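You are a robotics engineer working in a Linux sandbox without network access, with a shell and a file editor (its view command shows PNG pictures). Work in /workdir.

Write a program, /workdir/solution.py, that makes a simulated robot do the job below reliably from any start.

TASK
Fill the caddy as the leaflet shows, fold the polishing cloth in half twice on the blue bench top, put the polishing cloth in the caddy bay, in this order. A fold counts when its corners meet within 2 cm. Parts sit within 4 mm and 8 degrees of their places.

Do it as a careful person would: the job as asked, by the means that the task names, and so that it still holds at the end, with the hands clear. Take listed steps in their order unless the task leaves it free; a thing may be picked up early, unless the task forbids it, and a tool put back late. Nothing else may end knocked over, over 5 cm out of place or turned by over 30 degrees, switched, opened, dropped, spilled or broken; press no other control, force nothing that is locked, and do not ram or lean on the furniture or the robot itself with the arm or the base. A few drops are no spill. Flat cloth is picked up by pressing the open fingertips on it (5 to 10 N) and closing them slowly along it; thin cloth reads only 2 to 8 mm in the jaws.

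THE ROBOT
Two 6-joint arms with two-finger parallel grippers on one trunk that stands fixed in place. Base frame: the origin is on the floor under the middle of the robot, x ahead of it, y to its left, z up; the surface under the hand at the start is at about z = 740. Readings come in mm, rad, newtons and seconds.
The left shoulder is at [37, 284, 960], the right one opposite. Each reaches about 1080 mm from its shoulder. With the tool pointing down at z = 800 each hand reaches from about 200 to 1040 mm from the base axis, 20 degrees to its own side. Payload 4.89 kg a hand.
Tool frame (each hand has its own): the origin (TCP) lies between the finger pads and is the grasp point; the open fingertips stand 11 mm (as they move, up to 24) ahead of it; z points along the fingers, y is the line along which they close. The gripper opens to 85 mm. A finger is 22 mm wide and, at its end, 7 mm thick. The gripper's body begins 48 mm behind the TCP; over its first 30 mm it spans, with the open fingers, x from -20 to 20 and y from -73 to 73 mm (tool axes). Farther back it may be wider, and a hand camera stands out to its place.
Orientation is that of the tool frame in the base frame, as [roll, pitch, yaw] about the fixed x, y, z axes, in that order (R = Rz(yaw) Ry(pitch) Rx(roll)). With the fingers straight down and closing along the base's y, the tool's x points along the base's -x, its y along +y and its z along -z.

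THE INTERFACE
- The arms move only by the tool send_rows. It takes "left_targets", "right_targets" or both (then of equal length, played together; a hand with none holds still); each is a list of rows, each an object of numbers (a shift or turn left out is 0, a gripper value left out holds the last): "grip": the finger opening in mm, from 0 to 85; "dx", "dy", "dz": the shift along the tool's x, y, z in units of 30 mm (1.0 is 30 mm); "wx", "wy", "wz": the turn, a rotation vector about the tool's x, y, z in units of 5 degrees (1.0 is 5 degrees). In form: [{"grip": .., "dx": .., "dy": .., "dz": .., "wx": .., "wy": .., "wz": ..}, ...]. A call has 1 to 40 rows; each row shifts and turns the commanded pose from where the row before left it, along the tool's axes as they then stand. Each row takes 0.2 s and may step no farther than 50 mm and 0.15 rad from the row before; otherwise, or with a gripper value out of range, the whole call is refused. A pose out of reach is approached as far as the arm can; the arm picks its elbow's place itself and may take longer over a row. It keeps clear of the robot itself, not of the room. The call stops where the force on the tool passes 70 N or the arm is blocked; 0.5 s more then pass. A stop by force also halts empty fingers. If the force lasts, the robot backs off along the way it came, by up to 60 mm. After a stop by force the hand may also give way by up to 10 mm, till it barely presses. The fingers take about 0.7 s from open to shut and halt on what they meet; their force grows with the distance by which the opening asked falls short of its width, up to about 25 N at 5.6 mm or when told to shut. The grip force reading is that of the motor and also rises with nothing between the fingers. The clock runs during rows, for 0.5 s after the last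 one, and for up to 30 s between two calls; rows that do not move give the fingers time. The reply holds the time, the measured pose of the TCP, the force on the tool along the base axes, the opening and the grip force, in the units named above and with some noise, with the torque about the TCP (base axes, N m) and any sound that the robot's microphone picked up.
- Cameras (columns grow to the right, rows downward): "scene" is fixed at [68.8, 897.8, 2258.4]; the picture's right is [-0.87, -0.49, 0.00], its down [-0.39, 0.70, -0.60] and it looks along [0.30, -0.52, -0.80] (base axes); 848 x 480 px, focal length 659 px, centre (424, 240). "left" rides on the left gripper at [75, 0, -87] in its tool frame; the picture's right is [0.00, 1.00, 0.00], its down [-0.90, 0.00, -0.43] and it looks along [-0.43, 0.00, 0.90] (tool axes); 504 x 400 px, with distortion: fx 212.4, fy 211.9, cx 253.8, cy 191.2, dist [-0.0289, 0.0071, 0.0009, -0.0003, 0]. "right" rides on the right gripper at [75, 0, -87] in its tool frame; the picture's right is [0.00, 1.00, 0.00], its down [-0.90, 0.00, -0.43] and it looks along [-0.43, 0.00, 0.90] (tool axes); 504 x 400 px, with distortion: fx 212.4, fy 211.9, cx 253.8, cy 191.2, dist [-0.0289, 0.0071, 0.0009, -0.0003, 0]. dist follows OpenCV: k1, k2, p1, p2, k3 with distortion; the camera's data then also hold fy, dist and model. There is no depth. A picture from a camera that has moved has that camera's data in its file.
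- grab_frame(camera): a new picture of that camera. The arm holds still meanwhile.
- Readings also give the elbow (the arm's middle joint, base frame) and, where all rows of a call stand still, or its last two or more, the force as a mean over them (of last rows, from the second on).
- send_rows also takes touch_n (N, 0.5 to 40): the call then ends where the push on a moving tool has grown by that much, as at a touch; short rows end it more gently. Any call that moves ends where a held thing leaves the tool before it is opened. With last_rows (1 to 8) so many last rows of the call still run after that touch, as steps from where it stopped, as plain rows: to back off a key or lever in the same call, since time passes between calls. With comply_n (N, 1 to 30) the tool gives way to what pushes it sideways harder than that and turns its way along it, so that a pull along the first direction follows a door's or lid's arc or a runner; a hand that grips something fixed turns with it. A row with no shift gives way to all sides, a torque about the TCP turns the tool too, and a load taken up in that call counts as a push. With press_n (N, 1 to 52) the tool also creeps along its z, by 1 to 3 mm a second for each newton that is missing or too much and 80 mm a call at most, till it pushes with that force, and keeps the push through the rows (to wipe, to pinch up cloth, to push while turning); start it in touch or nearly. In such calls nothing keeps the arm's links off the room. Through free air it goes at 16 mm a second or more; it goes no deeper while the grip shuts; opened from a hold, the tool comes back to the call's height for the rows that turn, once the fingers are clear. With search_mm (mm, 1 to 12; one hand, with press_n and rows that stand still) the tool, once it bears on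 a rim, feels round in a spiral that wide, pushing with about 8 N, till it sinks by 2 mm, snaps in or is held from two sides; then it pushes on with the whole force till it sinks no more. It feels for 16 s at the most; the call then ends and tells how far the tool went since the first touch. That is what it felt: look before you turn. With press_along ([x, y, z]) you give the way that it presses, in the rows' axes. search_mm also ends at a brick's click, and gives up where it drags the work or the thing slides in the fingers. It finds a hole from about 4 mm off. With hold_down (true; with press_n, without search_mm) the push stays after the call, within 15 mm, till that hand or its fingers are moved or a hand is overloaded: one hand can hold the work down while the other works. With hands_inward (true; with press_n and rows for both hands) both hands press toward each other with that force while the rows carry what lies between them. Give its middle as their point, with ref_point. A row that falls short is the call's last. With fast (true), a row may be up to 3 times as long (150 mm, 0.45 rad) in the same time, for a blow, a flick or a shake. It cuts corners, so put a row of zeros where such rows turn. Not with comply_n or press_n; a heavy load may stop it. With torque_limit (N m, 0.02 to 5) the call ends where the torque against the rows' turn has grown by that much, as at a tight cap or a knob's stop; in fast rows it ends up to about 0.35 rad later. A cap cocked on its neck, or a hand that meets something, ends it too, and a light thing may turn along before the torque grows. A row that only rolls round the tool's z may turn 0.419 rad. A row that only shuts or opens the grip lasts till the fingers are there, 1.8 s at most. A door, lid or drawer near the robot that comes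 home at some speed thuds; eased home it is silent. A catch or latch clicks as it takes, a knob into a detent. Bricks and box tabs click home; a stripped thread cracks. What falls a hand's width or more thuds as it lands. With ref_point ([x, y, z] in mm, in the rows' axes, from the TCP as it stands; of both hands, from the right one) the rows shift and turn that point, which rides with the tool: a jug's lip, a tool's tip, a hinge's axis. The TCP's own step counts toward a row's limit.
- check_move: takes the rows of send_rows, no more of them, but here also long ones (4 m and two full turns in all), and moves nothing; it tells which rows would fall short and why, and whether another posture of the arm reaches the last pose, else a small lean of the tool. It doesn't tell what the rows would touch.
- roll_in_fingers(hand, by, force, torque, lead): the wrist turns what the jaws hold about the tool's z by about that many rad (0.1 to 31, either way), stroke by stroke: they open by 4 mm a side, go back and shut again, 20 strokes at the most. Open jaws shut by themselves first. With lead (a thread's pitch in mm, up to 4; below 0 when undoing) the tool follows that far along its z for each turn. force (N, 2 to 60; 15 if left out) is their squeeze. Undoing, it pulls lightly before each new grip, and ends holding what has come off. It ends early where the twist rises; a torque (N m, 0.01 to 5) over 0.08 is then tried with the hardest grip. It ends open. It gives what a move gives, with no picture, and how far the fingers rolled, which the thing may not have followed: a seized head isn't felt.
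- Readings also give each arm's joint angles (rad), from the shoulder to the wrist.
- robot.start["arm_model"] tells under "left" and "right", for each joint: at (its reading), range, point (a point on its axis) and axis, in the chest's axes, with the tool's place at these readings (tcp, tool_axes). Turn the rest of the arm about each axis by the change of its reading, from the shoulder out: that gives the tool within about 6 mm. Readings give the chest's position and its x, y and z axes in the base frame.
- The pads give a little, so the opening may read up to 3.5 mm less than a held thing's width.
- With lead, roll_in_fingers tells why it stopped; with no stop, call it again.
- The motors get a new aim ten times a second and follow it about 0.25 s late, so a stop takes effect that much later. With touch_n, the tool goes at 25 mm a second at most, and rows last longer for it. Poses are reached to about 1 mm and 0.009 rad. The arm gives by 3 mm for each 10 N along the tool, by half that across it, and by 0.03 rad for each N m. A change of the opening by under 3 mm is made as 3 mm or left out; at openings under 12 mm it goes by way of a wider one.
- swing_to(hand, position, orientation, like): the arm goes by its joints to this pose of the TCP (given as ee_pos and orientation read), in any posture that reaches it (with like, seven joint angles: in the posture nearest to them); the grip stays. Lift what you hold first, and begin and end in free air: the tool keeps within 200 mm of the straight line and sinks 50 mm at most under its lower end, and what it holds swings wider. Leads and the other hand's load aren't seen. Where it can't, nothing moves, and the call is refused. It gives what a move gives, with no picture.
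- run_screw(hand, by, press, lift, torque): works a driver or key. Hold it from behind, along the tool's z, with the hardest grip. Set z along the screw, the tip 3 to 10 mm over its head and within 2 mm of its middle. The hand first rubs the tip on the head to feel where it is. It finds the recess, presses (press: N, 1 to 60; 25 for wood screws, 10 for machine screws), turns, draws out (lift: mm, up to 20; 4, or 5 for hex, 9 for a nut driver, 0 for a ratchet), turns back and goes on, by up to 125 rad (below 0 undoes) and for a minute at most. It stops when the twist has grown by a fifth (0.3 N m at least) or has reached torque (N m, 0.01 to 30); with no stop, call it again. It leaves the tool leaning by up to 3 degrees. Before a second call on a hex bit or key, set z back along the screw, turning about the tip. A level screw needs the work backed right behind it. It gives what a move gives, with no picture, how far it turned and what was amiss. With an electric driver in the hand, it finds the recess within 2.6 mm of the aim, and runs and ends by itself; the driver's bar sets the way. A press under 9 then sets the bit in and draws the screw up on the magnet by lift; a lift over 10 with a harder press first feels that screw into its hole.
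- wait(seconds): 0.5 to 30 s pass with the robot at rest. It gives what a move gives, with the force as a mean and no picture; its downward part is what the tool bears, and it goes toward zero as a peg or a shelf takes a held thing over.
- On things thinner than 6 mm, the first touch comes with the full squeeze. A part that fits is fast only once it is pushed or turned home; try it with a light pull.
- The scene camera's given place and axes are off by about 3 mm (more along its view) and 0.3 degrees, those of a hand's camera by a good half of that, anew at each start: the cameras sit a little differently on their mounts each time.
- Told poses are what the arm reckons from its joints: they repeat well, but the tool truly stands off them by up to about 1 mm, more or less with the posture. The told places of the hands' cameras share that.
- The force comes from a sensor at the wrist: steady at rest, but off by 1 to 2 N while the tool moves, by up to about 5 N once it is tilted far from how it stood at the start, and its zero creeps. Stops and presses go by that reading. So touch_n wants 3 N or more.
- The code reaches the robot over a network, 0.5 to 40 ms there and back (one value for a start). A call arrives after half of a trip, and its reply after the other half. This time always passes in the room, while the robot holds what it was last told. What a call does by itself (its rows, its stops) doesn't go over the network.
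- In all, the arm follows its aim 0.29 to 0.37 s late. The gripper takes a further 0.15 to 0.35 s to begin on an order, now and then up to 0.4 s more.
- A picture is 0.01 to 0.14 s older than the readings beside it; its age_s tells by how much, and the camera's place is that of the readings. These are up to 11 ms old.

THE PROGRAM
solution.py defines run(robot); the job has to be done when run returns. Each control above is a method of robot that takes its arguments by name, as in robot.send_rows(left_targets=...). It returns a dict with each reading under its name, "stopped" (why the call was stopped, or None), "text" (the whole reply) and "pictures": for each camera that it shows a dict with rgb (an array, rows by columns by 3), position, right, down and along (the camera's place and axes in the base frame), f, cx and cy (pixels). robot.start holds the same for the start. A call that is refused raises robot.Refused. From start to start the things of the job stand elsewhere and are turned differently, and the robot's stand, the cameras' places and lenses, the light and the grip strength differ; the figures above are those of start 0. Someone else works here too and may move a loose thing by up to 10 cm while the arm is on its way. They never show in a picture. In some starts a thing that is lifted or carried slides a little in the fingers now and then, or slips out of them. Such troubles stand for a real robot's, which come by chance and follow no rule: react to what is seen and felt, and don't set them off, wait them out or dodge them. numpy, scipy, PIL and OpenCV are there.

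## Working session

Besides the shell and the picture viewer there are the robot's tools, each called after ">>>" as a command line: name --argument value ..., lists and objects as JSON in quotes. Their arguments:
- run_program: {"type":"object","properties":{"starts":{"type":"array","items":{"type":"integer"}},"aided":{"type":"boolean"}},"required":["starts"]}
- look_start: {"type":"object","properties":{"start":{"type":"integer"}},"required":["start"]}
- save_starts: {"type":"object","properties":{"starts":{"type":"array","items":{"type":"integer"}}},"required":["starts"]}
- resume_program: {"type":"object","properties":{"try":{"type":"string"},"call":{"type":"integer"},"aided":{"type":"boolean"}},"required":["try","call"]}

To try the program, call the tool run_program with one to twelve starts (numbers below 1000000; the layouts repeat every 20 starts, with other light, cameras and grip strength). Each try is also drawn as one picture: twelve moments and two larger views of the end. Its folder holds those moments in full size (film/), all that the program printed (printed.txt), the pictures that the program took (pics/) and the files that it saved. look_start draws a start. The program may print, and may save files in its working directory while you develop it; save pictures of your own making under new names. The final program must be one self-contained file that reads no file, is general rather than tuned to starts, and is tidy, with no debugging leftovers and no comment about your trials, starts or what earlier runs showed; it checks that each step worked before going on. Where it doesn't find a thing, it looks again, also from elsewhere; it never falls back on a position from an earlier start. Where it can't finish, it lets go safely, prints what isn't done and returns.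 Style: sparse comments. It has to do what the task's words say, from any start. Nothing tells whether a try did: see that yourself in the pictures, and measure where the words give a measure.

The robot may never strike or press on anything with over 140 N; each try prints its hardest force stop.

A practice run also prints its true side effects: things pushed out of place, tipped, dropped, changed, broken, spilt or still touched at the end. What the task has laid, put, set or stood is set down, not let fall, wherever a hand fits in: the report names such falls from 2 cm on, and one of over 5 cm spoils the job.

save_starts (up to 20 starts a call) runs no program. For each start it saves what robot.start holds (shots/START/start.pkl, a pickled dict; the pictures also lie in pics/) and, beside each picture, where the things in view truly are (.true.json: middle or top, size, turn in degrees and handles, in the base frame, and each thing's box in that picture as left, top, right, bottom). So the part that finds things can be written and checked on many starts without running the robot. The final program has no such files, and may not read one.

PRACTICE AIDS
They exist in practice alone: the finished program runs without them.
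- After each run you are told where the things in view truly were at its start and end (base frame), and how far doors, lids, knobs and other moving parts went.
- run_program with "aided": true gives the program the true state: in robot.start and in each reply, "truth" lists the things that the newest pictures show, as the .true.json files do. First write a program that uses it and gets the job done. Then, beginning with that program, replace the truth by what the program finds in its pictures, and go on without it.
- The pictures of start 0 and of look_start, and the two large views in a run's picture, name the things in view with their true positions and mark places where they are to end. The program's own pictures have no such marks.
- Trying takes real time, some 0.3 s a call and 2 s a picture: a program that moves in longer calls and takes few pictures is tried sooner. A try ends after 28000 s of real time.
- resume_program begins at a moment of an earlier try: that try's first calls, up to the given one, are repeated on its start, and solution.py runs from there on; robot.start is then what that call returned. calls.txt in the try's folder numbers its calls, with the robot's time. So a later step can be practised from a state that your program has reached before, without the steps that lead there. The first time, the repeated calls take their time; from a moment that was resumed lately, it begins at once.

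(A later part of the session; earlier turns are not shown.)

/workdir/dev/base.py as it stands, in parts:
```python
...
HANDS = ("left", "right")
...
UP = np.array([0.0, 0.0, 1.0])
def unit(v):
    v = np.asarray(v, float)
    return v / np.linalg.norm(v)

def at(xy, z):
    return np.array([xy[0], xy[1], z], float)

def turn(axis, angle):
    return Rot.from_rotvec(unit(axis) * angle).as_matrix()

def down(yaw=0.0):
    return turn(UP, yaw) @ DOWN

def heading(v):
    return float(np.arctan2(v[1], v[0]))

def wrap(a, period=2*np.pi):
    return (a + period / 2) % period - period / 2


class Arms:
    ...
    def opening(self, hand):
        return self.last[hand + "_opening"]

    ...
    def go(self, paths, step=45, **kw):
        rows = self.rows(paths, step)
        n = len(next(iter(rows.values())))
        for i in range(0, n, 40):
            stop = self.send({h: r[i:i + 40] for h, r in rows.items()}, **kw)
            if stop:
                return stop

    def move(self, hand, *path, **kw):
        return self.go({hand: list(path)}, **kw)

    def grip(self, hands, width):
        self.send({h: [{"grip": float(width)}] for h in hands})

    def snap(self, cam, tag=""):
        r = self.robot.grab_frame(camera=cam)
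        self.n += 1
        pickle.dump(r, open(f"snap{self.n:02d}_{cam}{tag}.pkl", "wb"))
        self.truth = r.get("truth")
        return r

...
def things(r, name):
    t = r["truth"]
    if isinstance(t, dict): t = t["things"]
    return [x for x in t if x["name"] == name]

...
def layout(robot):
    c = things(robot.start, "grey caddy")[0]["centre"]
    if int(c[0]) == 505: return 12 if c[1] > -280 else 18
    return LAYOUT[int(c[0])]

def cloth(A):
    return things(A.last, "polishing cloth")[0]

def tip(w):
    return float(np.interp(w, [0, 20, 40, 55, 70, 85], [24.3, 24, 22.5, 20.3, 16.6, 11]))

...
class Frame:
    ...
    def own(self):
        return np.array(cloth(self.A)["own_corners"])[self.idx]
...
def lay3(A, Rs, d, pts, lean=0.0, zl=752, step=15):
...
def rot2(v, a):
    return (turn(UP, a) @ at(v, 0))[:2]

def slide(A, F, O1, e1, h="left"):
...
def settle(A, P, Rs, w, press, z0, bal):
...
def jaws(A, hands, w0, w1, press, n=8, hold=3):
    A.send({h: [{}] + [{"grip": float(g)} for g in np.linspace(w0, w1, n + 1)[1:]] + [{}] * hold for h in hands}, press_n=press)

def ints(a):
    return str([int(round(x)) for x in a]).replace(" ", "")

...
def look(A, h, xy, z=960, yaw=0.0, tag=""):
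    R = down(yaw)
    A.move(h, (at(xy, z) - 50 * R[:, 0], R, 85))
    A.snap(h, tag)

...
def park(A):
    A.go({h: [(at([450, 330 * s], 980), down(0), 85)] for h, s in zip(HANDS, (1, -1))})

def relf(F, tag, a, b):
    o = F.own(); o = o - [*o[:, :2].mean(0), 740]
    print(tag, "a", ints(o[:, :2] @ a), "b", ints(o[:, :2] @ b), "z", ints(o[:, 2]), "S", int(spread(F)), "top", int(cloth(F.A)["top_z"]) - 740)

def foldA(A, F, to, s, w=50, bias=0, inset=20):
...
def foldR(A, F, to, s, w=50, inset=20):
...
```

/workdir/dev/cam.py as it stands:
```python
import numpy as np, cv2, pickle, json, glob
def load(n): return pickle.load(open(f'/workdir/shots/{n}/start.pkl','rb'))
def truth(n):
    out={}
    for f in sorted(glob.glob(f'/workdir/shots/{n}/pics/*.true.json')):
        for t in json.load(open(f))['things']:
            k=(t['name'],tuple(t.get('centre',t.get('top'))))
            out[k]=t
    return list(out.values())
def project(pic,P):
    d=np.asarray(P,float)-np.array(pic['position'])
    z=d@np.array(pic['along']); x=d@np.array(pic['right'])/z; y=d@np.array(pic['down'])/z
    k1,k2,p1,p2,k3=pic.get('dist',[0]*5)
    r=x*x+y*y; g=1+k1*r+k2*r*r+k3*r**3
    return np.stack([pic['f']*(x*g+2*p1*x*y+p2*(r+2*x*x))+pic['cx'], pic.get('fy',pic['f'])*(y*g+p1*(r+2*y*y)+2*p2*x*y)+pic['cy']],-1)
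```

>>> run_program --starts '[14,8,10,13,6,9,11,17]' --aided true

```text
start 14: the program ran to its end; ended at 108 s after 48 calls; force stops 0; side effects: none; picture: runs/016_start14/film.png
truly, at the start (base frame, mm): grey caddy middle [552.0, -279.0, 755.0], turned 4.0 degrees; polish bottle middle [737.0, -206.0, 789.0], turned 61.0 degrees; felt dauber middle [769.0, 299.0, 772.0], turned 84.0 degrees; felt dauber middle [636.0, 317.0, 772.0], turned 51.0 degrees; hole gauge middle [706.0, -339.0, 771.0], turned 4.0 degrees; polishing cloth middle [575.0, 49.0, 741.0], its own corners [[454.0, 238.0, 741.0], [388.0, -73.0, 741.0], [696.0, -135.0, 741.0], [762.0, 170.0, 742.0]], 99% lying open; blue bench top top [670.0, 0.0, 740.0], turned 90.0 degrees; caddy bay top [555.0, -312.0, 744.0], turned -176.0 degrees; leaflet middle [889.0, -26.0, 873.0], turned -87.0 degrees
truly, at the end (base frame, mm): grey caddy middle [552.0, -279.0, 755.0], turned 4.0 degrees; polish bottle middle [737.0, -206.0, 789.0], turned 61.0 degrees; felt dauber middle [769.0, 299.0, 772.0], turned 84.0 degrees; felt dauber middle [636.0, 317.0, 772.0], turned 51.0 degrees; hole gauge middle [706.0, -339.0, 771.0], turned 4.0 degrees; polishing cloth middle [566.0, -331.0, 755.0], its own corners [[649.0, -388.0, 745.0], [554.0, -303.0, 746.0], [660.0, -369.0, 746.0], [651.0, -388.0, 747.0]], 24% lying open; blue bench top top [670.0, 0.0, 740.0], turned 90.0 degrees; caddy bay top [555.0, -312.0, 744.0], turned -176.0 degrees; leaflet middle [889.0, -26.0, 873.0], turned -87.0 degrees
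A 1 right 0 [5.6, 2.4] fold1 a [-160,-157,158,159] b [1,-1,0,0] z [1,3,1,3] S 318 top 14
B -1 [4.1, 4.3] along [-37,-36,33,32] across [-1,0,1,1]
[4.1, 4.3] up a [-1,-1,2,0] b [-1,15,-3,-11] z [17,30,16,18] S 28 top 177
fold2 a [2,-6,3,1] b [-5,20,-7,-7] z [1,1,2,4] S 28 top 36
side 45
13.2 hang a [17,-35,14,3] b [-3,10,1,-8] z [29,1,29,53] S 66 top 161
0.24 carried a [-27,64,-28,-9] b [-19,70,-21,-31] z [5,6,7,6] S 129 top 39

start 8: the program ran to its end; ended at 99 s after 48 calls; force stops 0; side effects: none; picture: runs/016_start8/film.png
truly, at the start (base frame, mm): grey caddy middle [576.0, -442.0, 755.0], turned -69.0 degrees; polish bottle middle [716.0, -252.0, 789.0], turned 86.0 degrees; felt dauber middle [700.0, 315.0, 772.0], turned -60.0 degrees; felt dauber middle [559.0, 281.0, 772.0], turned 124.0 degrees; hole gauge middle [565.0, -236.0, 771.0], turned -13.0 degrees; polishing cloth middle [545.0, 56.0, 741.0], its own corners [[452.0, 261.0, 741.0], [343.0, -38.0, 741.0], [638.0, -144.0, 741.0], [748.0, 149.0, 742.0]], 99% lying open; blue bench top top [670.0, 0.0, 740.0], turned 90.0 degrees; caddy bay top [545.0, -454.0, 744.0], turned 111.0 degrees; leaflet middle [898.0, 59.0, 873.0], turned -88.0 degrees
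truly, at the end (base frame, mm): grey caddy middle [576.0, -442.0, 755.0], turned -69.0 degrees; polish bottle middle [716.0, -252.0, 789.0], turned 86.0 degrees; felt dauber middle [700.0, 315.0, 772.0], turned -60.0 degrees; felt dauber middle [559.0, 281.0, 772.0], turned 124.0 degrees; hole gauge middle [565.0, -236.0, 771.0], turned -13.0 degrees; polishing cloth middle [544.0, -444.0, 750.0], its own corners [[562.0, -341.0, 745.0], [573.0, -342.0, 746.0], [583.0, -355.0, 748.0], [576.0, -352.0, 751.0]], 26% lying open; blue bench top top [670.0, 0.0, 740.0], turned 90.0 degrees; caddy bay top [545.0, -454.0, 744.0], turned 111.0 degrees
A -1 right 0 [2.4, 2.4] fold1 a [-160,-157,158,158] b [-2,0,-1,2] z [3,1,3,1] S 318 top 8
B -1 [4.3, 3.2] along [-38,-37,37,36] across [-5,-4,5,5]
[4.3, 3.2] up a [-12,-7,5,14] b [12,3,-13,-2] z [22,19,28,19] S 30 top 178
fold2 a [-12,-7,6,13] b [6,1,-1,-6] z [1,3,7,3] S 28 top 27
side 45
7.3 hang a [5,2,-5,-2] b [2,-3,4,-4] z [24,39,59,58] S 36 top 165
   stopped: stopped in row 3 (right hand): the held thing left the tool; the commanded pose is now the measured one
0.26 carried a [-10,-5,5,10] b [8,-2,-1,-6] z [5,6,11,8] S 25 top 30

start 10: the program ran to its end; ended at 104 s after 48 calls; force stops 0; side effects: none; picture: runs/016_start10/film.png
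truly, at the start (base frame, mm): grey caddy middle [582.0, -380.0, 755.0], turned -29.0 degrees; polish bottle middle [780.0, -424.0, 789.0], turned -14.0 degrees; felt dauber middle [636.0, 333.0, 772.0], turned 163.0 degrees; felt dauber middle [789.0, 242.0, 772.0], turned -28.0 degrees; hole gauge middle [770.0, -254.0, 771.0], turned -159.0 degrees; polishing cloth middle [587.0, 38.0, 741.0], its own corners [[486.0, 239.0, 741.0], [388.0, -63.0, 741.0], [688.0, -158.0, 741.0], [786.0, 139.0, 742.0]], 99% lying open; blue bench top top [720.0, -50.0, 740.0], turned 90.0 degrees; caddy bay top [566.0, -408.0, 744.0], turned 151.0 degrees; leaflet middle [935.0, -33.0, 873.0], turned -95.0 degrees
truly, at the end (base frame, mm): grey caddy middle [582.0, -380.0, 755.0], turned -29.0 degrees; polish bottle middle [780.0, -424.0, 789.0], turned -14.0 degrees; felt dauber middle [636.0, 333.0, 772.0], turned 163.0 degrees; felt dauber middle [789.0, 242.0, 772.0], turned -28.0 degrees; hole gauge middle [770.0, -254.0, 771.0], turned -159.0 degrees; polishing cloth middle [570.0, -415.0, 752.0], its own corners [[620.0, -505.0, 745.0], [589.0, -520.0, 745.0], [631.0, -495.0, 747.0], [631.0, -496.0, 745.0]], 25% lying open; blue bench top top [720.0, -50.0, 740.0], turned 90.0 degrees; caddy bay top [566.0, -408.0, 744.0], turned 151.0 degrees
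A 1 right 0 [2.2, 2.2] fold1 a [-159,-157,157,159] b [0,-1,1,0] z [1,2,1,3] S 317 top 15
B -1 [3.7, 4.1] along [-34,-35,33,32] across [1,0,0,0]
[3.7, 4.1] up a [-1,-3,5,0] b [5,13,2,-21] z [19,25,20,22] S 34 top 180
fold2 a [-1,-4,3,2] b [-3,9,-3,-2] z [2,1,4,6] S 14 top 14
side 70
12.9 hang a [0,13,-3,-10] b [-3,18,-7,-8] z [36,11,50,61] S 60 top 161
0.25 carried a [0,-28,13,14] b [-2,17,-8,-7] z [5,5,5,7] S 48 top 39

start 13: the program ran to its end; ended at 104 s after 48 calls; force stops 0; side effects: none; picture: runs/016_start13/film.png
truly, at the start (base frame, mm): grey caddy middle [558.0, -399.0, 755.0], turned 39.0 degrees; polish bottle middle [814.0, -303.0, 789.0], turned 77.0 degrees; felt dauber middle [646.0, 218.0, 772.0], turned -90.0 degrees; felt dauber middle [720.0, 272.0, 772.0], turned -116.0 degrees; hole gauge middle [790.0, -239.0, 771.0], turned -109.0 degrees; polishing cloth middle [604.0, 25.0, 741.0], its own corners [[479.0, 212.0, 741.0], [420.0, -101.0, 741.0], [729.0, -157.0, 741.0], [789.0, 150.0, 742.0]], 99% lying open; blue bench top top [720.0, -50.0, 740.0], turned 90.0 degrees; caddy bay top [578.0, -424.0, 744.0], turned -141.0 degrees; leaflet middle [949.0, -46.0, 873.0], turned -92.0 degrees
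truly, at the end (base frame, mm): grey caddy middle [558.0, -399.0, 755.0], turned 39.0 degrees; polish bottle middle [814.0, -303.0, 789.0], turned 77.0 degrees; felt dauber middle [646.0, 218.0, 772.0], turned -90.0 degrees; felt dauber middle [720.0, 272.0, 772.0], turned -116.0 degrees; hole gauge middle [790.0, -239.0, 771.0], turned -109.0 degrees; polishing cloth middle [587.0, -419.0, 751.0], its own corners [[691.0, -405.0, 745.0], [680.0, -439.0, 745.0], [686.0, -452.0, 745.0], [689.0, -436.0, 748.0]], 27% lying open; blue bench top top [720.0, -50.0, 740.0], turned 90.0 degrees; caddy bay top [578.0, -425.0, 744.0], turned -141.0 degrees
A -1 right 0 [6.0, 5.6] fold1 a [-160,-157,158,159] b [-2,0,0,3] z [3,1,3,1] S 319 top 9
B -1 [4.3, 3.6] along [-35,-36,38,37] across [-1,-1,-4,-4]
[4.3, 3.6] up a [0,4,-5,1] b [17,10,-16,-11] z [20,19,24,19] S 34 top 177
fold2 a [-1,4,-3,-1] b [5,1,-1,-4] z [1,2,6,3] S 9 top 22
side 70
9.9 hang a [2,3,-5,0] b [16,-1,-1,-14] z [15,54,55,63] S 56 top 163
0.27 carried a [-21,9,0,12] b [19,-1,-4,-14] z [5,5,8,5] S 47 top 30

start 6: the program ran to its end; ended at 108 s after 47 calls; force stops 0; side effects: none; picture: runs/016_start6/film.png
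truly, at the start (base frame, mm): grey caddy middle [447.0, -310.0, 755.0], turned -89.0 degrees; polish bottle middle [712.0, -260.0, 789.0], turned 13.0 degrees; felt dauber middle [549.0, 336.0, 772.0], turned 166.0 degrees; felt dauber middle [614.0, 239.0, 772.0], turned -87.0 degrees; hole gauge middle [621.0, -276.0, 771.0], turned -91.0 degrees; polishing cloth middle [553.0, 57.0, 741.0], its own corners [[442.0, 253.0, 741.0], [360.0, -55.0, 741.0], [664.0, -133.0, 741.0], [746.0, 168.0, 742.0]], 99% lying open; blue bench top top [620.0, 0.0, 740.0], turned 90.0 degrees; caddy bay top [414.0, -311.0, 744.0], turned 91.0 degrees; leaflet middle [851.0, 86.0, 873.0], turned -89.0 degrees
truly, at the end (base frame, mm): grey caddy middle [447.0, -310.0, 755.0], turned -89.0 degrees; polish bottle middle [712.0, -260.0, 789.0], turned 13.0 degrees; felt dauber middle [549.0, 336.0, 772.0], turned 166.0 degrees; felt dauber middle [614.0, 239.0, 772.0], turned -87.0 degrees; hole gauge middle [621.0, -276.0, 771.0], turned -91.0 degrees; polishing cloth middle [426.0, -320.0, 751.0], its own corners [[503.0, -401.0, 745.0], [510.0, -361.0, 750.0], [508.0, -380.0, 748.0], [504.0, -376.0, 747.0]], 25% lying open; blue bench top top [620.0, 0.0, 740.0], turned 90.0 degrees; caddy bay top [414.0, -311.0, 744.0], turned 91.0 degrees
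R 1 [2.4, 2.4] fold1 a [-159,-159,158,160] b [3,1,-1,-3] z [1,3,1,3] S 319 top 11
B -1 [5.9, 4.9] along [-33,-33,35,35] across [-2,-2,-1,-1]
[5.9, 4.5] up a [1,-5,3,1] b [-1,11,-5,-6] z [17,22,18,21] S 18 top 178
fold2 a [1,-5,2,1] b [-2,7,-3,-3] z [3,1,3,6] S 12 top 24
side 45
5.6 hang a [6,15,0,-22] b [2,-4,-4,6] z [51,26,55,76] S 62 top 166
0.25 carried a [4,-21,-1,18] b [2,4,-2,-4] z [7,5,8,10] S 40 top 34

start 9: the program ran to its end; ended at 109 s after 47 calls; force stops 0; side effects: none; picture: runs/016_start9/film.png
truly, at the start (base frame, mm): grey caddy middle [482.0, -293.0, 755.0], turned -84.0 degrees; polish bottle middle [691.0, -334.0, 789.0], turned 14.0 degrees; felt dauber middle [458.0, 276.0, 772.0], turned -20.0 degrees; felt dauber middle [711.0, 218.0, 772.0], turned 33.0 degrees; hole gauge middle [718.0, -420.0, 771.0], turned 155.0 degrees; polishing cloth middle [602.0, 13.0, 741.0], its own corners [[479.0, 201.0, 741.0], [417.0, -110.0, 741.0], [724.0, -170.0, 741.0], [790.0, 135.0, 742.0]], 99% lying open; blue bench top top [670.0, -50.0, 740.0], turned 90.0 degrees; caddy bay top [450.0, -296.0, 744.0], turned 96.0 degrees; leaflet middle [874.0, -103.0, 873.0], turned -88.0 degrees
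truly, at the end (base frame, mm): grey caddy middle [482.0, -293.0, 755.0], turned -84.0 degrees; polish bottle middle [691.0, -334.0, 789.0], turned 14.0 degrees; felt dauber middle [458.0, 276.0, 772.0], turned -20.0 degrees; felt dauber middle [711.0, 218.0, 772.0], turned 33.0 degrees; hole gauge middle [718.0, -420.0, 771.0], turned 155.0 degrees; polishing cloth middle [437.0, -292.0, 751.0], its own corners [[516.0, -219.0, 745.0], [510.0, -214.0, 747.0], [507.0, -211.0, 750.0], [497.0, -224.0, 745.0]], 24% lying open; blue bench top top [670.0, -50.0, 740.0], turned 90.0 degrees; caddy bay top [450.0, -296.0, 744.0], turned 96.0 degrees; leaflet middle [857.0, -99.0, 873.0], turned -84.0 degrees
R -1 [2.4, 5.2] fold1 a [-157,-160,158,159] b [0,-1,0,1] z [3,1,3,1] S 318 top 8
B -1 [6.4, 7.1] along [-39,-33,31,31] across [-1,-1,-4,-4]
[4.1, 4.1] up a [-2,7,-4,-1] b [11,0,-6,-5] z [27,11,21,19] S 21 top 177
fold2 a [-8,6,0,2] b [14,-4,-4,-5] z [1,1,6,2] S 22 top 134
side 45
8.0 hang a [15,-1,-9,-4] b [18,-4,-9,-5] z [38,53,62,55] S 43 top 165
0.24 carried a [6,3,-6,-3] b [11,-8,0,-3] z [5,5,10,7] S 19 top 34

start 11: the program ran to its end; ended at 115 s after 47 calls; force stops 0; side effects: none; picture: runs/016_start11/film.png
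truly, at the start (base frame, mm): grey caddy middle [559.0, -467.0, 755.0], turned -4.0 degrees; polish bottle middle [749.0, -187.0, 789.0], turned -119.0 degrees; felt dauber middle [635.0, 328.0, 772.0], turned 141.0 degrees; felt dauber middle [672.0, 273.0, 772.0], turned 18.0 degrees; hole gauge middle [571.0, -276.0, 771.0], turned -41.0 degrees; polishing cloth middle [574.0, 20.0, 741.0], its own corners [[467.0, 218.0, 741.0], [379.0, -88.0, 741.0], [681.0, -172.0, 741.0], [769.0, 128.0, 742.0]], 99% lying open; blue bench top top [670.0, -50.0, 740.0], turned 90.0 degrees; caddy bay top [557.0, -500.0, 744.0], turned 176.0 degrees; leaflet middle [909.0, -50.0, 873.0], turned -90.0 degrees
truly, at the end (base frame, mm): grey caddy middle [559.0, -467.0, 755.0], turned -4.0 degrees; polish bottle middle [749.0, -187.0, 789.0], turned -119.0 degrees; felt dauber middle [635.0, 328.0, 772.0], turned 141.0 degrees; felt dauber middle [672.0, 273.0, 772.0], turned 18.0 degrees; hole gauge middle [571.0, -276.0, 771.0], turned -41.0 degrees; polishing cloth middle [556.0, -512.0, 753.0], its own corners [[628.0, -598.0, 745.0], [615.0, -578.0, 749.0], [638.0, -560.0, 748.0], [631.0, -596.0, 749.0]], 25% lying open; blue bench top top [670.0, -50.0, 740.0], turned 90.0 degrees; caddy bay top [557.0, -500.0, 744.0], turned 176.0 degrees
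R 1 [5.5, 2.4] fold1 a [-155,-162,163,155] b [2,3,4,-8] z [1,2,1,1] S 324 top 19
B -1 [4.1, 4.1] along [-29,-32,30,29] across [1,-1,11,14]
[4.1, 3.6] up a [-13,-20,24,8] b [3,10,0,-13] z [20,21,18,36] S 45 top 178
fold2 a [-13,-19,24,9] b [-1,4,-9,5] z [5,1,4,6] S 45 top 40
side 70
6.7 hang a [-4,17,-2,-11] b [-5,-3,-6,15] z [44,37,82,68] S 48 top 170
0.25 carried a [-13,-15,24,4] b [-4,-1,-8,13] z [9,5,8,9] S 39 top 46

start 17: the program ran to its end; ended at 111 s after 47 calls; force stops 0; side effects: none; picture: runs/016_start17/film.png
truly, at the start (base frame, mm): grey caddy middle [449.0, -342.0, 755.0], turned -79.0 degrees; polish bottle middle [678.0, -411.0, 789.0], turned -29.0 degrees; felt dauber middle [630.0, 234.0, 772.0], turned 22.0 degrees; felt dauber middle [702.0, 299.0, 772.0], turned -156.0 degrees; hole gauge middle [697.0, -191.0, 771.0], turned -159.0 degrees; polishing cloth middle [525.0, -1.0, 741.0], its own corners [[403.0, 188.0, 741.0], [338.0, -123.0, 741.0], [646.0, -185.0, 741.0], [712.0, 121.0, 742.0]], 99% lying open; blue bench top top [620.0, -50.0, 740.0], turned 90.0 degrees; caddy bay top [417.0, -348.0, 744.0], turned 101.0 degrees; leaflet middle [844.0, -66.0, 873.0], turned -93.0 degrees
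truly, at the end (base frame, mm): grey caddy middle [449.0, -342.0, 755.0], turned -79.0 degrees; polish bottle middle [678.0, -411.0, 789.0], turned -29.0 degrees; felt dauber middle [630.0, 234.0, 772.0], turned 22.0 degrees; felt dauber middle [702.0, 299.0, 772.0], turned -156.0 degrees; hole gauge middle [697.0, -191.0, 771.0], turned -159.0 degrees; polishing cloth middle [411.0, -336.0, 751.0], its own corners [[483.0, -255.0, 745.0], [480.0, -258.0, 747.0], [481.0, -259.0, 750.0], [460.0, -247.0, 745.0]], 25% lying open; blue bench top top [620.0, -50.0, 740.0], turned 90.0 degrees; caddy bay top [417.0, -348.0, 744.0], turned 101.0 degrees
R -1 [2.4, 2.4] fold1 a [-159,-159,159,160] b [-2,-1,0,2] z [3,1,3,1] S 319 top 10
B -1 [4.4, 4.4] along [-36,-36,33,33] across [-4,-4,0,0]
[4.4, 4.4] up a [1,-1,-2,2] b [17,-1,-9,-7] z [19,16,21,16] S 25 top 177
fold2 a [-4,0,-1,4] b [7,-1,-1,-4] z [1,2,6,3] S 13 top 26
side 70
6.1 hang a [14,4,-10,-7] b [14,-5,-6,-3] z [42,64,82,71] S 50 top 174
0.25 carried a [-11,2,5,4] b [14,-7,-4,-3] z [5,5,10,7] S 24 top 34
```

```bash
cd /workdir
cat dev/exp8.py; cat runs/008_start6/printed.txt | tail -8 | cut -c1-200; grep -o "would fall short.\{0,110\}" runs/008_start6/chk.txt | sed 's/[0-9.]* mm.*//' | sort | uniq -c | sort -rn | head; grep -H -E "clamp|carried|fold2|hang" runs/009*/printed.txt | sed 's/runs.//;s/.printed.txt//' | cut -c1-120
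```

```text
def run(robot):
    A = Arms(robot); F = Frame(A)
    V = {3: 0, 7: 1, 10: 2, 19: 3, 1: 4}[layout(robot)]
    xe = things(A.last, "blue bench top")[0]["top"][0] - 340
    fold1(A, F, 30, bias=-2); rel(F, "fold1")
    fold2(A, F, bias=-4); rel(F, "fold2")
    # angle of finger direction from the diagonal, offset of the tip from O (along finger, across), azimuth
    kind, (da, depth, side, az) = [("D", (0, 42, 0, 20)), ("E45", (45, 30, -45, 30)), ("E75", (45, 30, -70, 10)), ("E20", (45, 30, -20, 45)), ("F45", (-45, 30, 45, -15))][V]
    print(kind)
    for trial in range(2):
        d = rot2([1, 0], np.radians(az)); e1 = rot2(d, -np.radians(da)); s = rot2(d, np.pi / 2)
        T = np.array([xe - 4 - 11 * abs(d[1]), F.m[1] + 30])
        slide(A, F, T - depth * d - side * s, e1); rel(F, "edge")
        A.move("left", (at(T + [-30, 230], 830), down(-np.pi / 2) @ turn([0, 1, 0], -0.7), 85))
        R = clamp(A, at(T, 743), d, np.radians(50)); rel(F, "clamped")
        A.snap("left")
        Rv = down(heading(d) + np.pi / 2)
        L = 180 if kind == "D" else 128
        A.move("left", (at(T + [0, 300], 900), down(-0.9) @ turn([0, 1, 0], -0.8), 85))
        A.move("right", (A.pose("right")[0] + at(15 * d, 30), R), (at(T + 80 * d, 870), Rv), (at(T + 260 * d, 800 + L), Rv), step=15)
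        rel(F, "hang"); A.snap("left")
        E = lay3(A, {"right": Rv}, -d, [(0, L - 5, 0), (0.3 * L, 0.85 * L, .2), (0.75 * L, 0.45 * L, .7), (L + 10, 0, 1)], 0.5)["right"]
        A.grip(["right"], 18)
        A.move("right", (E[0] - at(35 * d, -6), E[1]), (E[0] - at(40 * d, -100), E[1]), (at([500, -250], 950), down(1.2), 85), step=20)
        rel(F, "laid"); F.show("", True)
        A.move("left", (at(np.array(cloth(A)["centre"]), 880), down(0), 85)); A.snap("left")
{'stopped': None, 'text': "right hand would fall short: row 3 (row 3: the arm would meet the robot's body; short by 26.0 mm and 0.0 rad; no clear posture reaches the last pose from here; it does with 
0 0 [240, 240, 159, 159, 164]
0 25 [240, 238, 237, 162, 164]
0 45 [21, 239, 237, 241, 164]
150 0 [234, 234, 159, 159, 163]
150 25 [240, 238, 237, 162, 164]
150 45 [21, 238, 237, 240, 164]
     21 would fall short: row 3 (row 3: the arm would meet the robot's body; short by 
      7 would fall short: row 2, 3 (row 2: the arm would meet the robot's body; short by 
009_start1:fold2 u [-12  -1  -8  22] v [ 16   1  11 -28] z [1 5 3 1] S 55.5 top 25
009_start1:clamp 47.6
009_start1:clamped u [  0  -5 -11  17] v [ 17   0  11 -29] z [-14   2   4  -8] S 50.3 top 25
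009_start1:hang u [-26  80 -39 -16] v [  4  43  -5 -42] z [-31   5 -20 -13] S 131.3 top 26
009_start1:clamp 44.0
009_start1:clamped u [-16  67 -27 -23] v [  2  46  -3 -44] z [-29   5 -27 -14] S 128.7 top 24
009_start1:hang u [-16  65 -28 -22] v [  2  48  -4 -46] z [-29   6 -27 -14] S 129.4 top 24
009_start10:fold2 u [-5  2 -2  5] v [ 4  2 -1 -5] z [1 6 3 4] S 13.7 top 34
009_start10:clamp 69.9
009_start10:clamped u [ 2  0 -1 -1] v [ 7 -3  2 -6] z [-20 -10 -20 -20] S 13.7 top 25
009_start10:hang u [ 2  0 -1 -1] v [ 7 -3  2 -6] z [-20 -10 -20 -20] S 13.7 top 25
009_start10:clamp 69.9
009_start10:clamped u [ 1  2 -1 -2] v [ 6 -1  2 -7] z [0 6 2 3] S 12.9 top 25
009_start10:hang u [ 1  2 -1 -2] v [ 6 -1  2 -7] z [0 6 2 3] S 12.9 top 25
009_start19:fold2 u [-23  22 -19  20] v [ 5 -3 -2  0] z [1 7 3 4] S 46.1 top 38
009_start19:clamp 70.0
009_start19:clamped u [-11  11 -13  13] v [ 19 -17  11 -13] z [-19   4 -16   1] S 48.2 top 33
009_start19:hang u [-11  11 -13  13] v [ 19 -17  11 -13] z [-19   4 -16   1] S 48.2 top 33
009_start19:clamp 70.4
009_start19:clamped u [-12  11 -13  13] v [ 20 -19  11 -13] z [-21   3 -19  -1] S 51.2 top 33
009_start19:hang u [-12  11 -13  13] v [ 20 -19  11 -13] z [-21   3 -19  -1] S 51.2 top 33
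009_start3:fold2 u [ 1 -3  6 -4] v [ 6 -4  0 -3] z [1 5 1 2] S 12.1 top 31
009_start3:clamp 70.5
009_start3:clamped u [ 1 -3  6 -4] v [ 6 -5  1 -3] z [0 5 1 2] S 13.2 top 29
009_start3:hang u [ 1 -3  6 -4] v [ 6 -5  1 -3] z [0 5 1 2] S 13.2 top 29
009_start3:clamp 69.9
009_start3:clamped u [ 1 -3  5 -4] v [ 6 -5  2 -3] z [1 5 1 2] S 12.8 top 28
009_start3:hang u [ 1 -3  5 -4] v [ 6 -5  2 -3] z [1 5 1 2] S 12.8 top 28
009_start7:fold2 u [-18  12  -9  15] v [12 -4 -2 -6] z [1 6 3 3] S 37.6 top 40
009_start7:clamp 7.2
009_start7:clamped u [ 17 -10   3 -10] v [ 17  -6   1 -11] z [-28  24 -23  21] S 62.6 top 38
009_start7:hang u [ -9  11 -11  10] v [-16  17 -13  12] z [123 167 137 169] S 58.3 top 169
009_start7:clamp 7.2
009_start7:clamped u [ 9 -8  5 -6] v [ 16  -7   3 -12] z [-29  22 -26  15] S 58.4 top 36
009_start7:hang u [-17  11  -7  13] v [ -3  10 -15   7] z [130 165 133 166] S 47.6 top 166
```

```bash
cd /workdir && cat > dev/exp16.py <<'EOF'
def run(robot):
    A = Arms(robot)
    xe = things(A.last, "blue bench top")[0]["top"][0] - 340
    A.go({"left": [(at([500, 550], 1000), down(0))], "right": [(at([500, -150], 980), down(0.5))]})
    print("xe", xe, "leans 30 40 50 60; az 15 30 45 60 75 90")
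    for y in (-100, 50, 200):
        out = []
        for az in (15, 30, 45, 60, 75, 90):
            s = ""
            for lean in (30, 40, 50, 60):
                a = np.radians(az); d = np.array([np.cos(a), np.sin(a), 0])
                R0 = down(a - np.pi / 2)
                R = turn(np.cross(UP, -d), np.radians(lean)) @ R0
                n = np.cos(np.radians(lean)) * d + np.sin(np.radians(lean)) * UP
                T = at([xe - 14, y], 712) - 22 * R[:, 2] + 25 * n
                rows = A.rows({"right": [(T + 150 * UP, R), (T, R)]}, 400, 1.0)
                t = robot.check_move(right_targets=rows["right"])["text"]
                s += "b" if "body" in t else "o" if "other arm" in t else t.split("joint ")[1][0] if "joint " in t else "?" if "short" in t else "."
            out.append(s)
        print(y, *out)
EOF
cat dev/base.py dev/exp16.py > solution.py; python3 - <<'EOF'
import sys; sys.path.insert(0,'/workdir/dev')
from cam import *
for n in range(20):
    T=truth(n); g=lambda s:[t for t in T if t['name']==s]
    d=lambda t,s:int(np.hypot(t['centre'][0]-60,t['centre'][1]-420*s))
    b=g('blue bench top'); c=g('grey caddy')[0]
    print(n, b and (int(b[0]['top'][0]-340),int(b[0]['top'][1])), 'cad',[int(x) for x in c['centre'][:2]],int(c['yaw']),'cloth',[int(x) for x in g('polishing cloth')[0]['centre'][:2]],'R',[d(t,-1) for s in ('polish bottle','hole gauge','felt dauber') for t in g(s)],'L',[d(t,1) for t in g('felt dauber')])
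EOF
```

```text
0 (430, 0) cad [621, -315] -143 cloth [644, 53] R [795, 834, 967, 908] L [522, 650]
1 (430, 0) cad [595, -242] 90 cloth [689, 65] R [830, 825, 921, 861] L [602, 421]
2 (480, 50) cad [754, -399] 88 cloth [750, 79] R [817, 684, 1035, 1088] L [742, 814]
3 (430, 50) cad [636, -294] 22 cloth [628, 109] R [846, 845, 1058, 1042] L [593, 766]
4 (330, 100) cad [506, -253] -87 cloth [606, 152] R [770, 670, 912, 1141] L [496, 656]
5 (330, 50) cad [507, -255] -118 cloth [575, 99] R [685, 696, 764, 919] L [362, 495]
6 (280, 0) cad [447, -310] -89 cloth [553, 57] R [671, 579, 900, 860] L [496, 582]
7 (430, 100) cad [599, -231] -62 cloth [644, 174] R [900, 810, 1053, 1103] L [705, 782]
8 (330, 0) cad [576, -442] -69 cloth [545, 56] R [677, 537, 974, 860] L [648, 517]
9 (330, -50) cad [482, -293] -84 cloth [602, 13] R [636, 658, 801, 911] L [423, 681]
10 (380, -50) cad [582, -380] -29 cloth [587, 38] R [720, 729, 948, 984] L [582, 750]
11 (330, -50) cad [559, -467] -4 cloth [574, 20] R [727, 530, 943, 924] L [582, 629]
12 (280, 50) cad [505, -255] -19 cloth [508, 136] R [727, 672, 1074, 937] L [688, 372]
13 (380, -50) cad [558, -399] 39 cloth [604, 25] R [763, 752, 866, 956] L [619, 676]
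14 (330, 0) cad [552, -279] 4 cloth [575, 49] R [710, 651, 1009, 935] L [719, 585]
15 (380, -50) cad [553, -351] -168 cloth [652, 11] R [688, 702, 990, 885] L [591, 595]
16 (330, 50) cad [561, -356] -3 cloth [571, 113] R [542, 711, 981, 925] L [552, 443]
17 (280, -50) cad [449, -342] -79 cloth [525, -1] R [618, 676, 867, 963] L [599, 653]
18 (330, 0) cad [505, -315] -84 cloth [564, 31] R [786, 687, 906, 1030] L [540, 609]
19 (380, 100) cad [564, -167] -99 cloth [566, 143] R [829, 770, 1033, 979] L [732, 508]
```

>>> run_program --starts '[6,14,0]' --aided true

```text
start 6: the program ran to its end; ended at 4 s after 73 calls; force stops 0; side effects: none; picture: runs/017_start6/film.png
truly, at the start (base frame, mm): grey caddy middle [447.0, -310.0, 755.0], turned -89.0 degrees; polish bottle middle [712.0, -260.0, 789.0], turned 13.0 degrees; felt dauber middle [549.0, 336.0, 772.0], turned 166.0 degrees; felt dauber middle [614.0, 239.0, 772.0], turned -87.0 degrees; hole gauge middle [621.0, -276.0, 771.0], turned -91.0 degrees; polishing cloth middle [553.0, 57.0, 741.0], its own corners [[442.0, 253.0, 741.0], [360.0, -55.0, 741.0], [664.0, -133.0, 741.0], [746.0, 168.0, 742.0]], 99% lying open; blue bench top top [620.0, 0.0, 740.0], turned 90.0 degrees; caddy bay top [414.0, -311.0, 744.0], turned 91.0 degrees; leaflet middle [851.0, 86.0, 873.0], turned -89.0 degrees
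truly, at the end (base frame, mm): grey caddy middle [447.0, -310.0, 755.0], turned -89.0 degrees; polish bottle middle [712.0, -260.0, 789.0], turned 13.0 degrees; felt dauber middle [549.0, 336.0, 772.0], turned 166.0 degrees; felt dauber middle [614.0, 239.0, 772.0], turned -87.0 degrees; hole gauge middle [621.0, -276.0, 771.0], turned -91.0 degrees; polishing cloth middle [553.0, 57.0, 741.0], its own corners [[442.0, 253.0, 741.0], [360.0, -55.0, 741.0], [664.0, -133.0, 741.0], [746.0, 168.0, 742.0]], 99% lying open; blue bench top top [620.0, 0.0, 740.0], turned 90.0 degrees; caddy bay top [414.0, -311.0, 744.0], turned 91.0 degrees; leaflet middle [851.0, 86.0, 873.0], turned -89.0 degrees
xe 280.0 leans 30 40 50 60; az 15 30 45 60 75 90
-100 .bbb .bbb bbbb bbbb bbbb .bbb
50 .bbb ..bb ..bb ..bb ..bb ..bb
200 oooo oooo oobb ..bb ..bb ....

start 14: the program ran to its end; ended at 5 s after 73 calls; force stops 0; side effects: none; picture: runs/017_start14/film.png
truly, at the start (base frame, mm): grey caddy middle [552.0, -279.0, 755.0], turned 4.0 degrees; polish bottle middle [737.0, -206.0, 789.0], turned 61.0 degrees; felt dauber middle [769.0, 299.0, 772.0], turned 84.0 degrees; felt dauber middle [636.0, 317.0, 772.0], turned 51.0 degrees; hole gauge middle [706.0, -339.0, 771.0], turned 4.0 degrees; polishing cloth middle [575.0, 49.0, 741.0], its own corners [[454.0, 238.0, 741.0], [388.0, -73.0, 741.0], [696.0, -135.0, 741.0], [762.0, 170.0, 742.0]], 99% lying open; blue bench top top [670.0, 0.0, 740.0], turned 90.0 degrees; caddy bay top [555.0, -312.0, 744.0], turned -176.0 degrees; leaflet middle [889.0, -26.0, 873.0], turned -87.0 degrees
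truly, at the end (base frame, mm): grey caddy middle [552.0, -279.0, 755.0], turned 4.0 degrees; polish bottle middle [737.0, -206.0, 789.0], turned 61.0 degrees; felt dauber middle [769.0, 299.0, 772.0], turned 84.0 degrees; felt dauber middle [636.0, 317.0, 772.0], turned 51.0 degrees; hole gauge middle [706.0, -339.0, 771.0], turned 4.0 degrees; polishing cloth middle [575.0, 49.0, 741.0], its own corners [[454.0, 238.0, 741.0], [388.0, -73.0, 741.0], [696.0, -135.0, 741.0], [762.0, 170.0, 742.0]], 99% lying open; blue bench top top [670.0, 0.0, 740.0], turned 90.0 degrees; caddy bay top [555.0, -312.0, 744.0], turned -176.0 degrees; leaflet middle [889.0, -26.0, 873.0], turned -87.0 degrees
xe 330.0 leans 30 40 50 60; az 15 30 45 60 75 90
-100 ..bb ..bb .bbb .bbb .bbb ...b
50 ..bb ..bb ..bb ..bb ..bb ....
200 ..oo ..bb ..bb ..bb .... ....

start 0: the program ran to its end; ended at 3 s after 73 calls; force stops 0; side effects: none; picture: runs/017_start0/film.png
truly, at the start (base frame, mm): grey caddy middle [621.0, -315.0, 755.0], turned -143.0 degrees; polish bottle middle [828.0, -213.0, 789.0], turned -179.0 degrees; felt dauber middle [582.0, 395.0, 772.0], turned 178.0 degrees; felt dauber middle [685.0, 239.0, 772.0], turned -124.0 degrees; hole gauge middle [882.0, -277.0, 771.0], turned 75.0 degrees; polishing cloth middle [644.0, 53.0, 741.0], its own corners [[527.0, 245.0, 741.0], [455.0, -65.0, 741.0], [761.0, -134.0, 741.0], [834.0, 170.0, 742.0]], 99% lying open; blue bench top top [770.0, 0.0, 740.0], turned 90.0 degrees; caddy bay top [601.0, -290.0, 744.0], turned 37.0 degrees
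truly, at the end (base frame, mm): grey caddy middle [621.0, -315.0, 755.0], turned -143.0 degrees; polish bottle middle [828.0, -213.0, 789.0], turned -179.0 degrees; felt dauber middle [582.0, 395.0, 772.0], turned 178.0 degrees; felt dauber middle [685.0, 239.0, 772.0], turned -124.0 degrees; hole gauge middle [882.0, -277.0, 771.0], turned 75.0 degrees; polishing cloth middle [644.0, 53.0, 741.0], its own corners [[527.0, 245.0, 741.0], [455.0, -65.0, 741.0], [761.0, -134.0, 741.0], [834.0, 170.0, 742.0]], 99% lying open; blue bench top top [770.0, 0.0, 740.0], turned 90.0 degrees; caddy bay top [601.0, -290.0, 744.0], turned 37.0 degrees
xe 430.0 leans 30 40 50 60; az 15 30 45 60 75 90
-100 ..bb ..bb ...b .... .... ....
50 ..bb ..bb .... .... .... ....
200 ..bb ...b .... .... .... ....
```

```bash
cd /workdir
cat >> dev/base.py <<'EOF'

def foldC(A, F, e1, xe, w=78, tilt=8, off=54, press=7, lean=0.6):
    S = {"left": 1, "right": -1}
    T = turn([0, 1, 0], -np.radians(tilt))
    for k in range(3):
        o = F.own()[:, :2]
        u = unit(o[2] + o[3] - o[0] - o[1]); v = rot2(u, np.pi / 2); yaw = heading(u)
        e1 = v * np.sign(v @ e1)
        c = o.mean(0) + 77 * e1
        Rs = {h: down(yaw - S[h] * np.pi / 2) @ T for h in HANDS}
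        P = {h: c + S[h] * off * v for h in HANDS}
        if k == 0: A.go({h: [(at(c + 2 * (P[h] - c), 870), Rs[h], w), (at(P[h], 840), Rs[h], w)] for h in HANDS})
        settle(A, P, Rs, w, press, 745, 0)
        jaws(A, HANDS, w, 0, press)
        D = F.own()[:, :2] - o
        print("C", [A.opening(h) for h in HANDS], "along", ints(D @ u), "across", ints(D @ e1))
        A.snap("left", "pinch"); A.snap("right", "pinch")
        if abs(D @ e1 @ [.5, .5, -.5, -.5]) < 5 or k == 2: break
        jaws(A, HANDS, 8, w + 4, press, hold=1)
        A.go({h: [(at(P[h], 810), Rs[h])] for h in HANDS})
    X, Y = np.eye(2)
    e1 = Y * np.sign(Y @ e1)
    R1 = {h: down(-S[h] * np.pi / 2) @ T for h in HANDS}
    Q = {h: np.array([xe - 35, 130]) + S[h] * off * Y for h in HANDS}
    A.go({h: [(at(P[h], 800), Rs[h]), (at(P[h], 915), Rs[h]), (at(Q[h], 915), R1[h]), (at(Q[h], 820), R1[h])] for h in HANDS}, step=15)
    E = lay3(A, R1, X, [(40, 30, 0), (100, 20, .6), (150, 5, 1), (180, 0, 1)], lean, step=10)
    A.grip(HANDS, 25)
    A.go({h: [(E[h][0] - 45 * E[h][1][:, 2], E[h][1]), (E[h][0] + 110 * UP, R1[h])] for h in HANDS}, step=15)
    relf(F, "fold2", e1, X)
    park(A)

def clamp2(A, H, d, lean=0.7, h="right"):
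    d3 = at(d, 0)
    R = turn(np.cross(UP, -d3), lean) @ down(heading(d) - np.pi / 2)
    n = np.cos(lean) * d3 + np.sin(lean) * UP
    def pose(s, z, w):
        return at(H + s * d, z) - tip(w) * R[:, 2] + n * w / 2, R, w
    A.move(h, pose(-75, 840, 85), pose(-75, 703, 85), step=30)
    A.snap(h, "edge")
    A.move(h, pose(-12, 703, 85), pose(-10, 745, 85), step=10)
    for w, s in ((60, -8), (35, -5), (18, -2), (0, 0)):
        A.move(h, pose(s, 750 + s / 2, w), pose(s, 750 + s / 2, w), step=20)
    A.snap(h, "clamped")
    return R

def carryD(A, F, xe, flip, depth=40, h="right"):
    d = unit([1, 1]); s = rot2(d, np.pi / 2)
    H = np.array([xe - 7, 90])
    slide(A, F, H - depth * d, d)
    A.move("left", (at([520, 520], 980), down(0), 85))
    relf(F, "edge", d, s)
    R = clamp2(A, H, d)
    Rv = down(heading(d) - np.pi / 2)
    A.move(h, (A.pose(h)[0] + at(15 * d, 30), R), (at(H + 90 * d, 900), Rv), (at(H + 170 * d, 985), Rv), step=15)
    print(A.opening(h), end=" "); relf(F, "hang", d, s)
    cad = things(A.robot.start, "grey caddy")[0]; y = np.radians(cad["yaw"])
    bay = np.array(cad["centre"][:2]) + rot2([0, -32.5], y)
    drag = d if flip else -d
    da = min((wrap(y + k * np.pi / 4 - heading(drag)) for k in (1, 3)), key=abs)
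    drag, Rv = rot2(drag, da), turn(UP, da) @ Rv
    A.move(h, (at(bay - 170 * drag, 1040), Rv), (at(bay - 170 * drag, 965), Rv), step=25)
    A.snap(h, "over")
    E = lay3(A, {h: Rv}, drag, [(40, 175, 0), (110, 135, .2), (170, 85, .5), (220, 35, .8), (255, 0, 1)], 0.5, zl=756, step=12)[h]
    A.snap(h, "down")
    A.grip([h], 20)
    A.move(h, (E[0] - 50 * E[1][:, 2], E[1]), (E[0] + 130 * UP, Rv), step=15)
    print("flip", flip, cloth(A)["lies_open"], end=" "); relf(F, "carried", drag, rot2(drag, np.pi / 2))
    look(A, h, bay, 930, heading(-Rv[:, 0]), "end")
EOF
cat > dev/exp17.py <<'EOF'
def run(robot):
    A = Arms(robot); F = Frame(A)
    V = {14: 0, 0: 1, 10: 2, 13: 3, 6: 4, 9: 5, 15: 6, 17: 7}[layout(robot)]
    xe = things(A.last, "blue bench top")[0]["top"][0] - 340
    s1 = (1, -1)[V % 2]
    park(A)
    if V < 4: foldA(A, F, np.array([xe + 200, F.m[1]]), s1, bias=-1.5)
    else: foldR(A, F, np.array([xe + 200, F.m[1]]), s1)
    foldC(A, F, s1 * F.v, xe)
    carryD(A, F, xe, V // 2 % 2)
EOF
cat dev/base.py dev/exp17.py > solution.py
```

```text
(no output)
```

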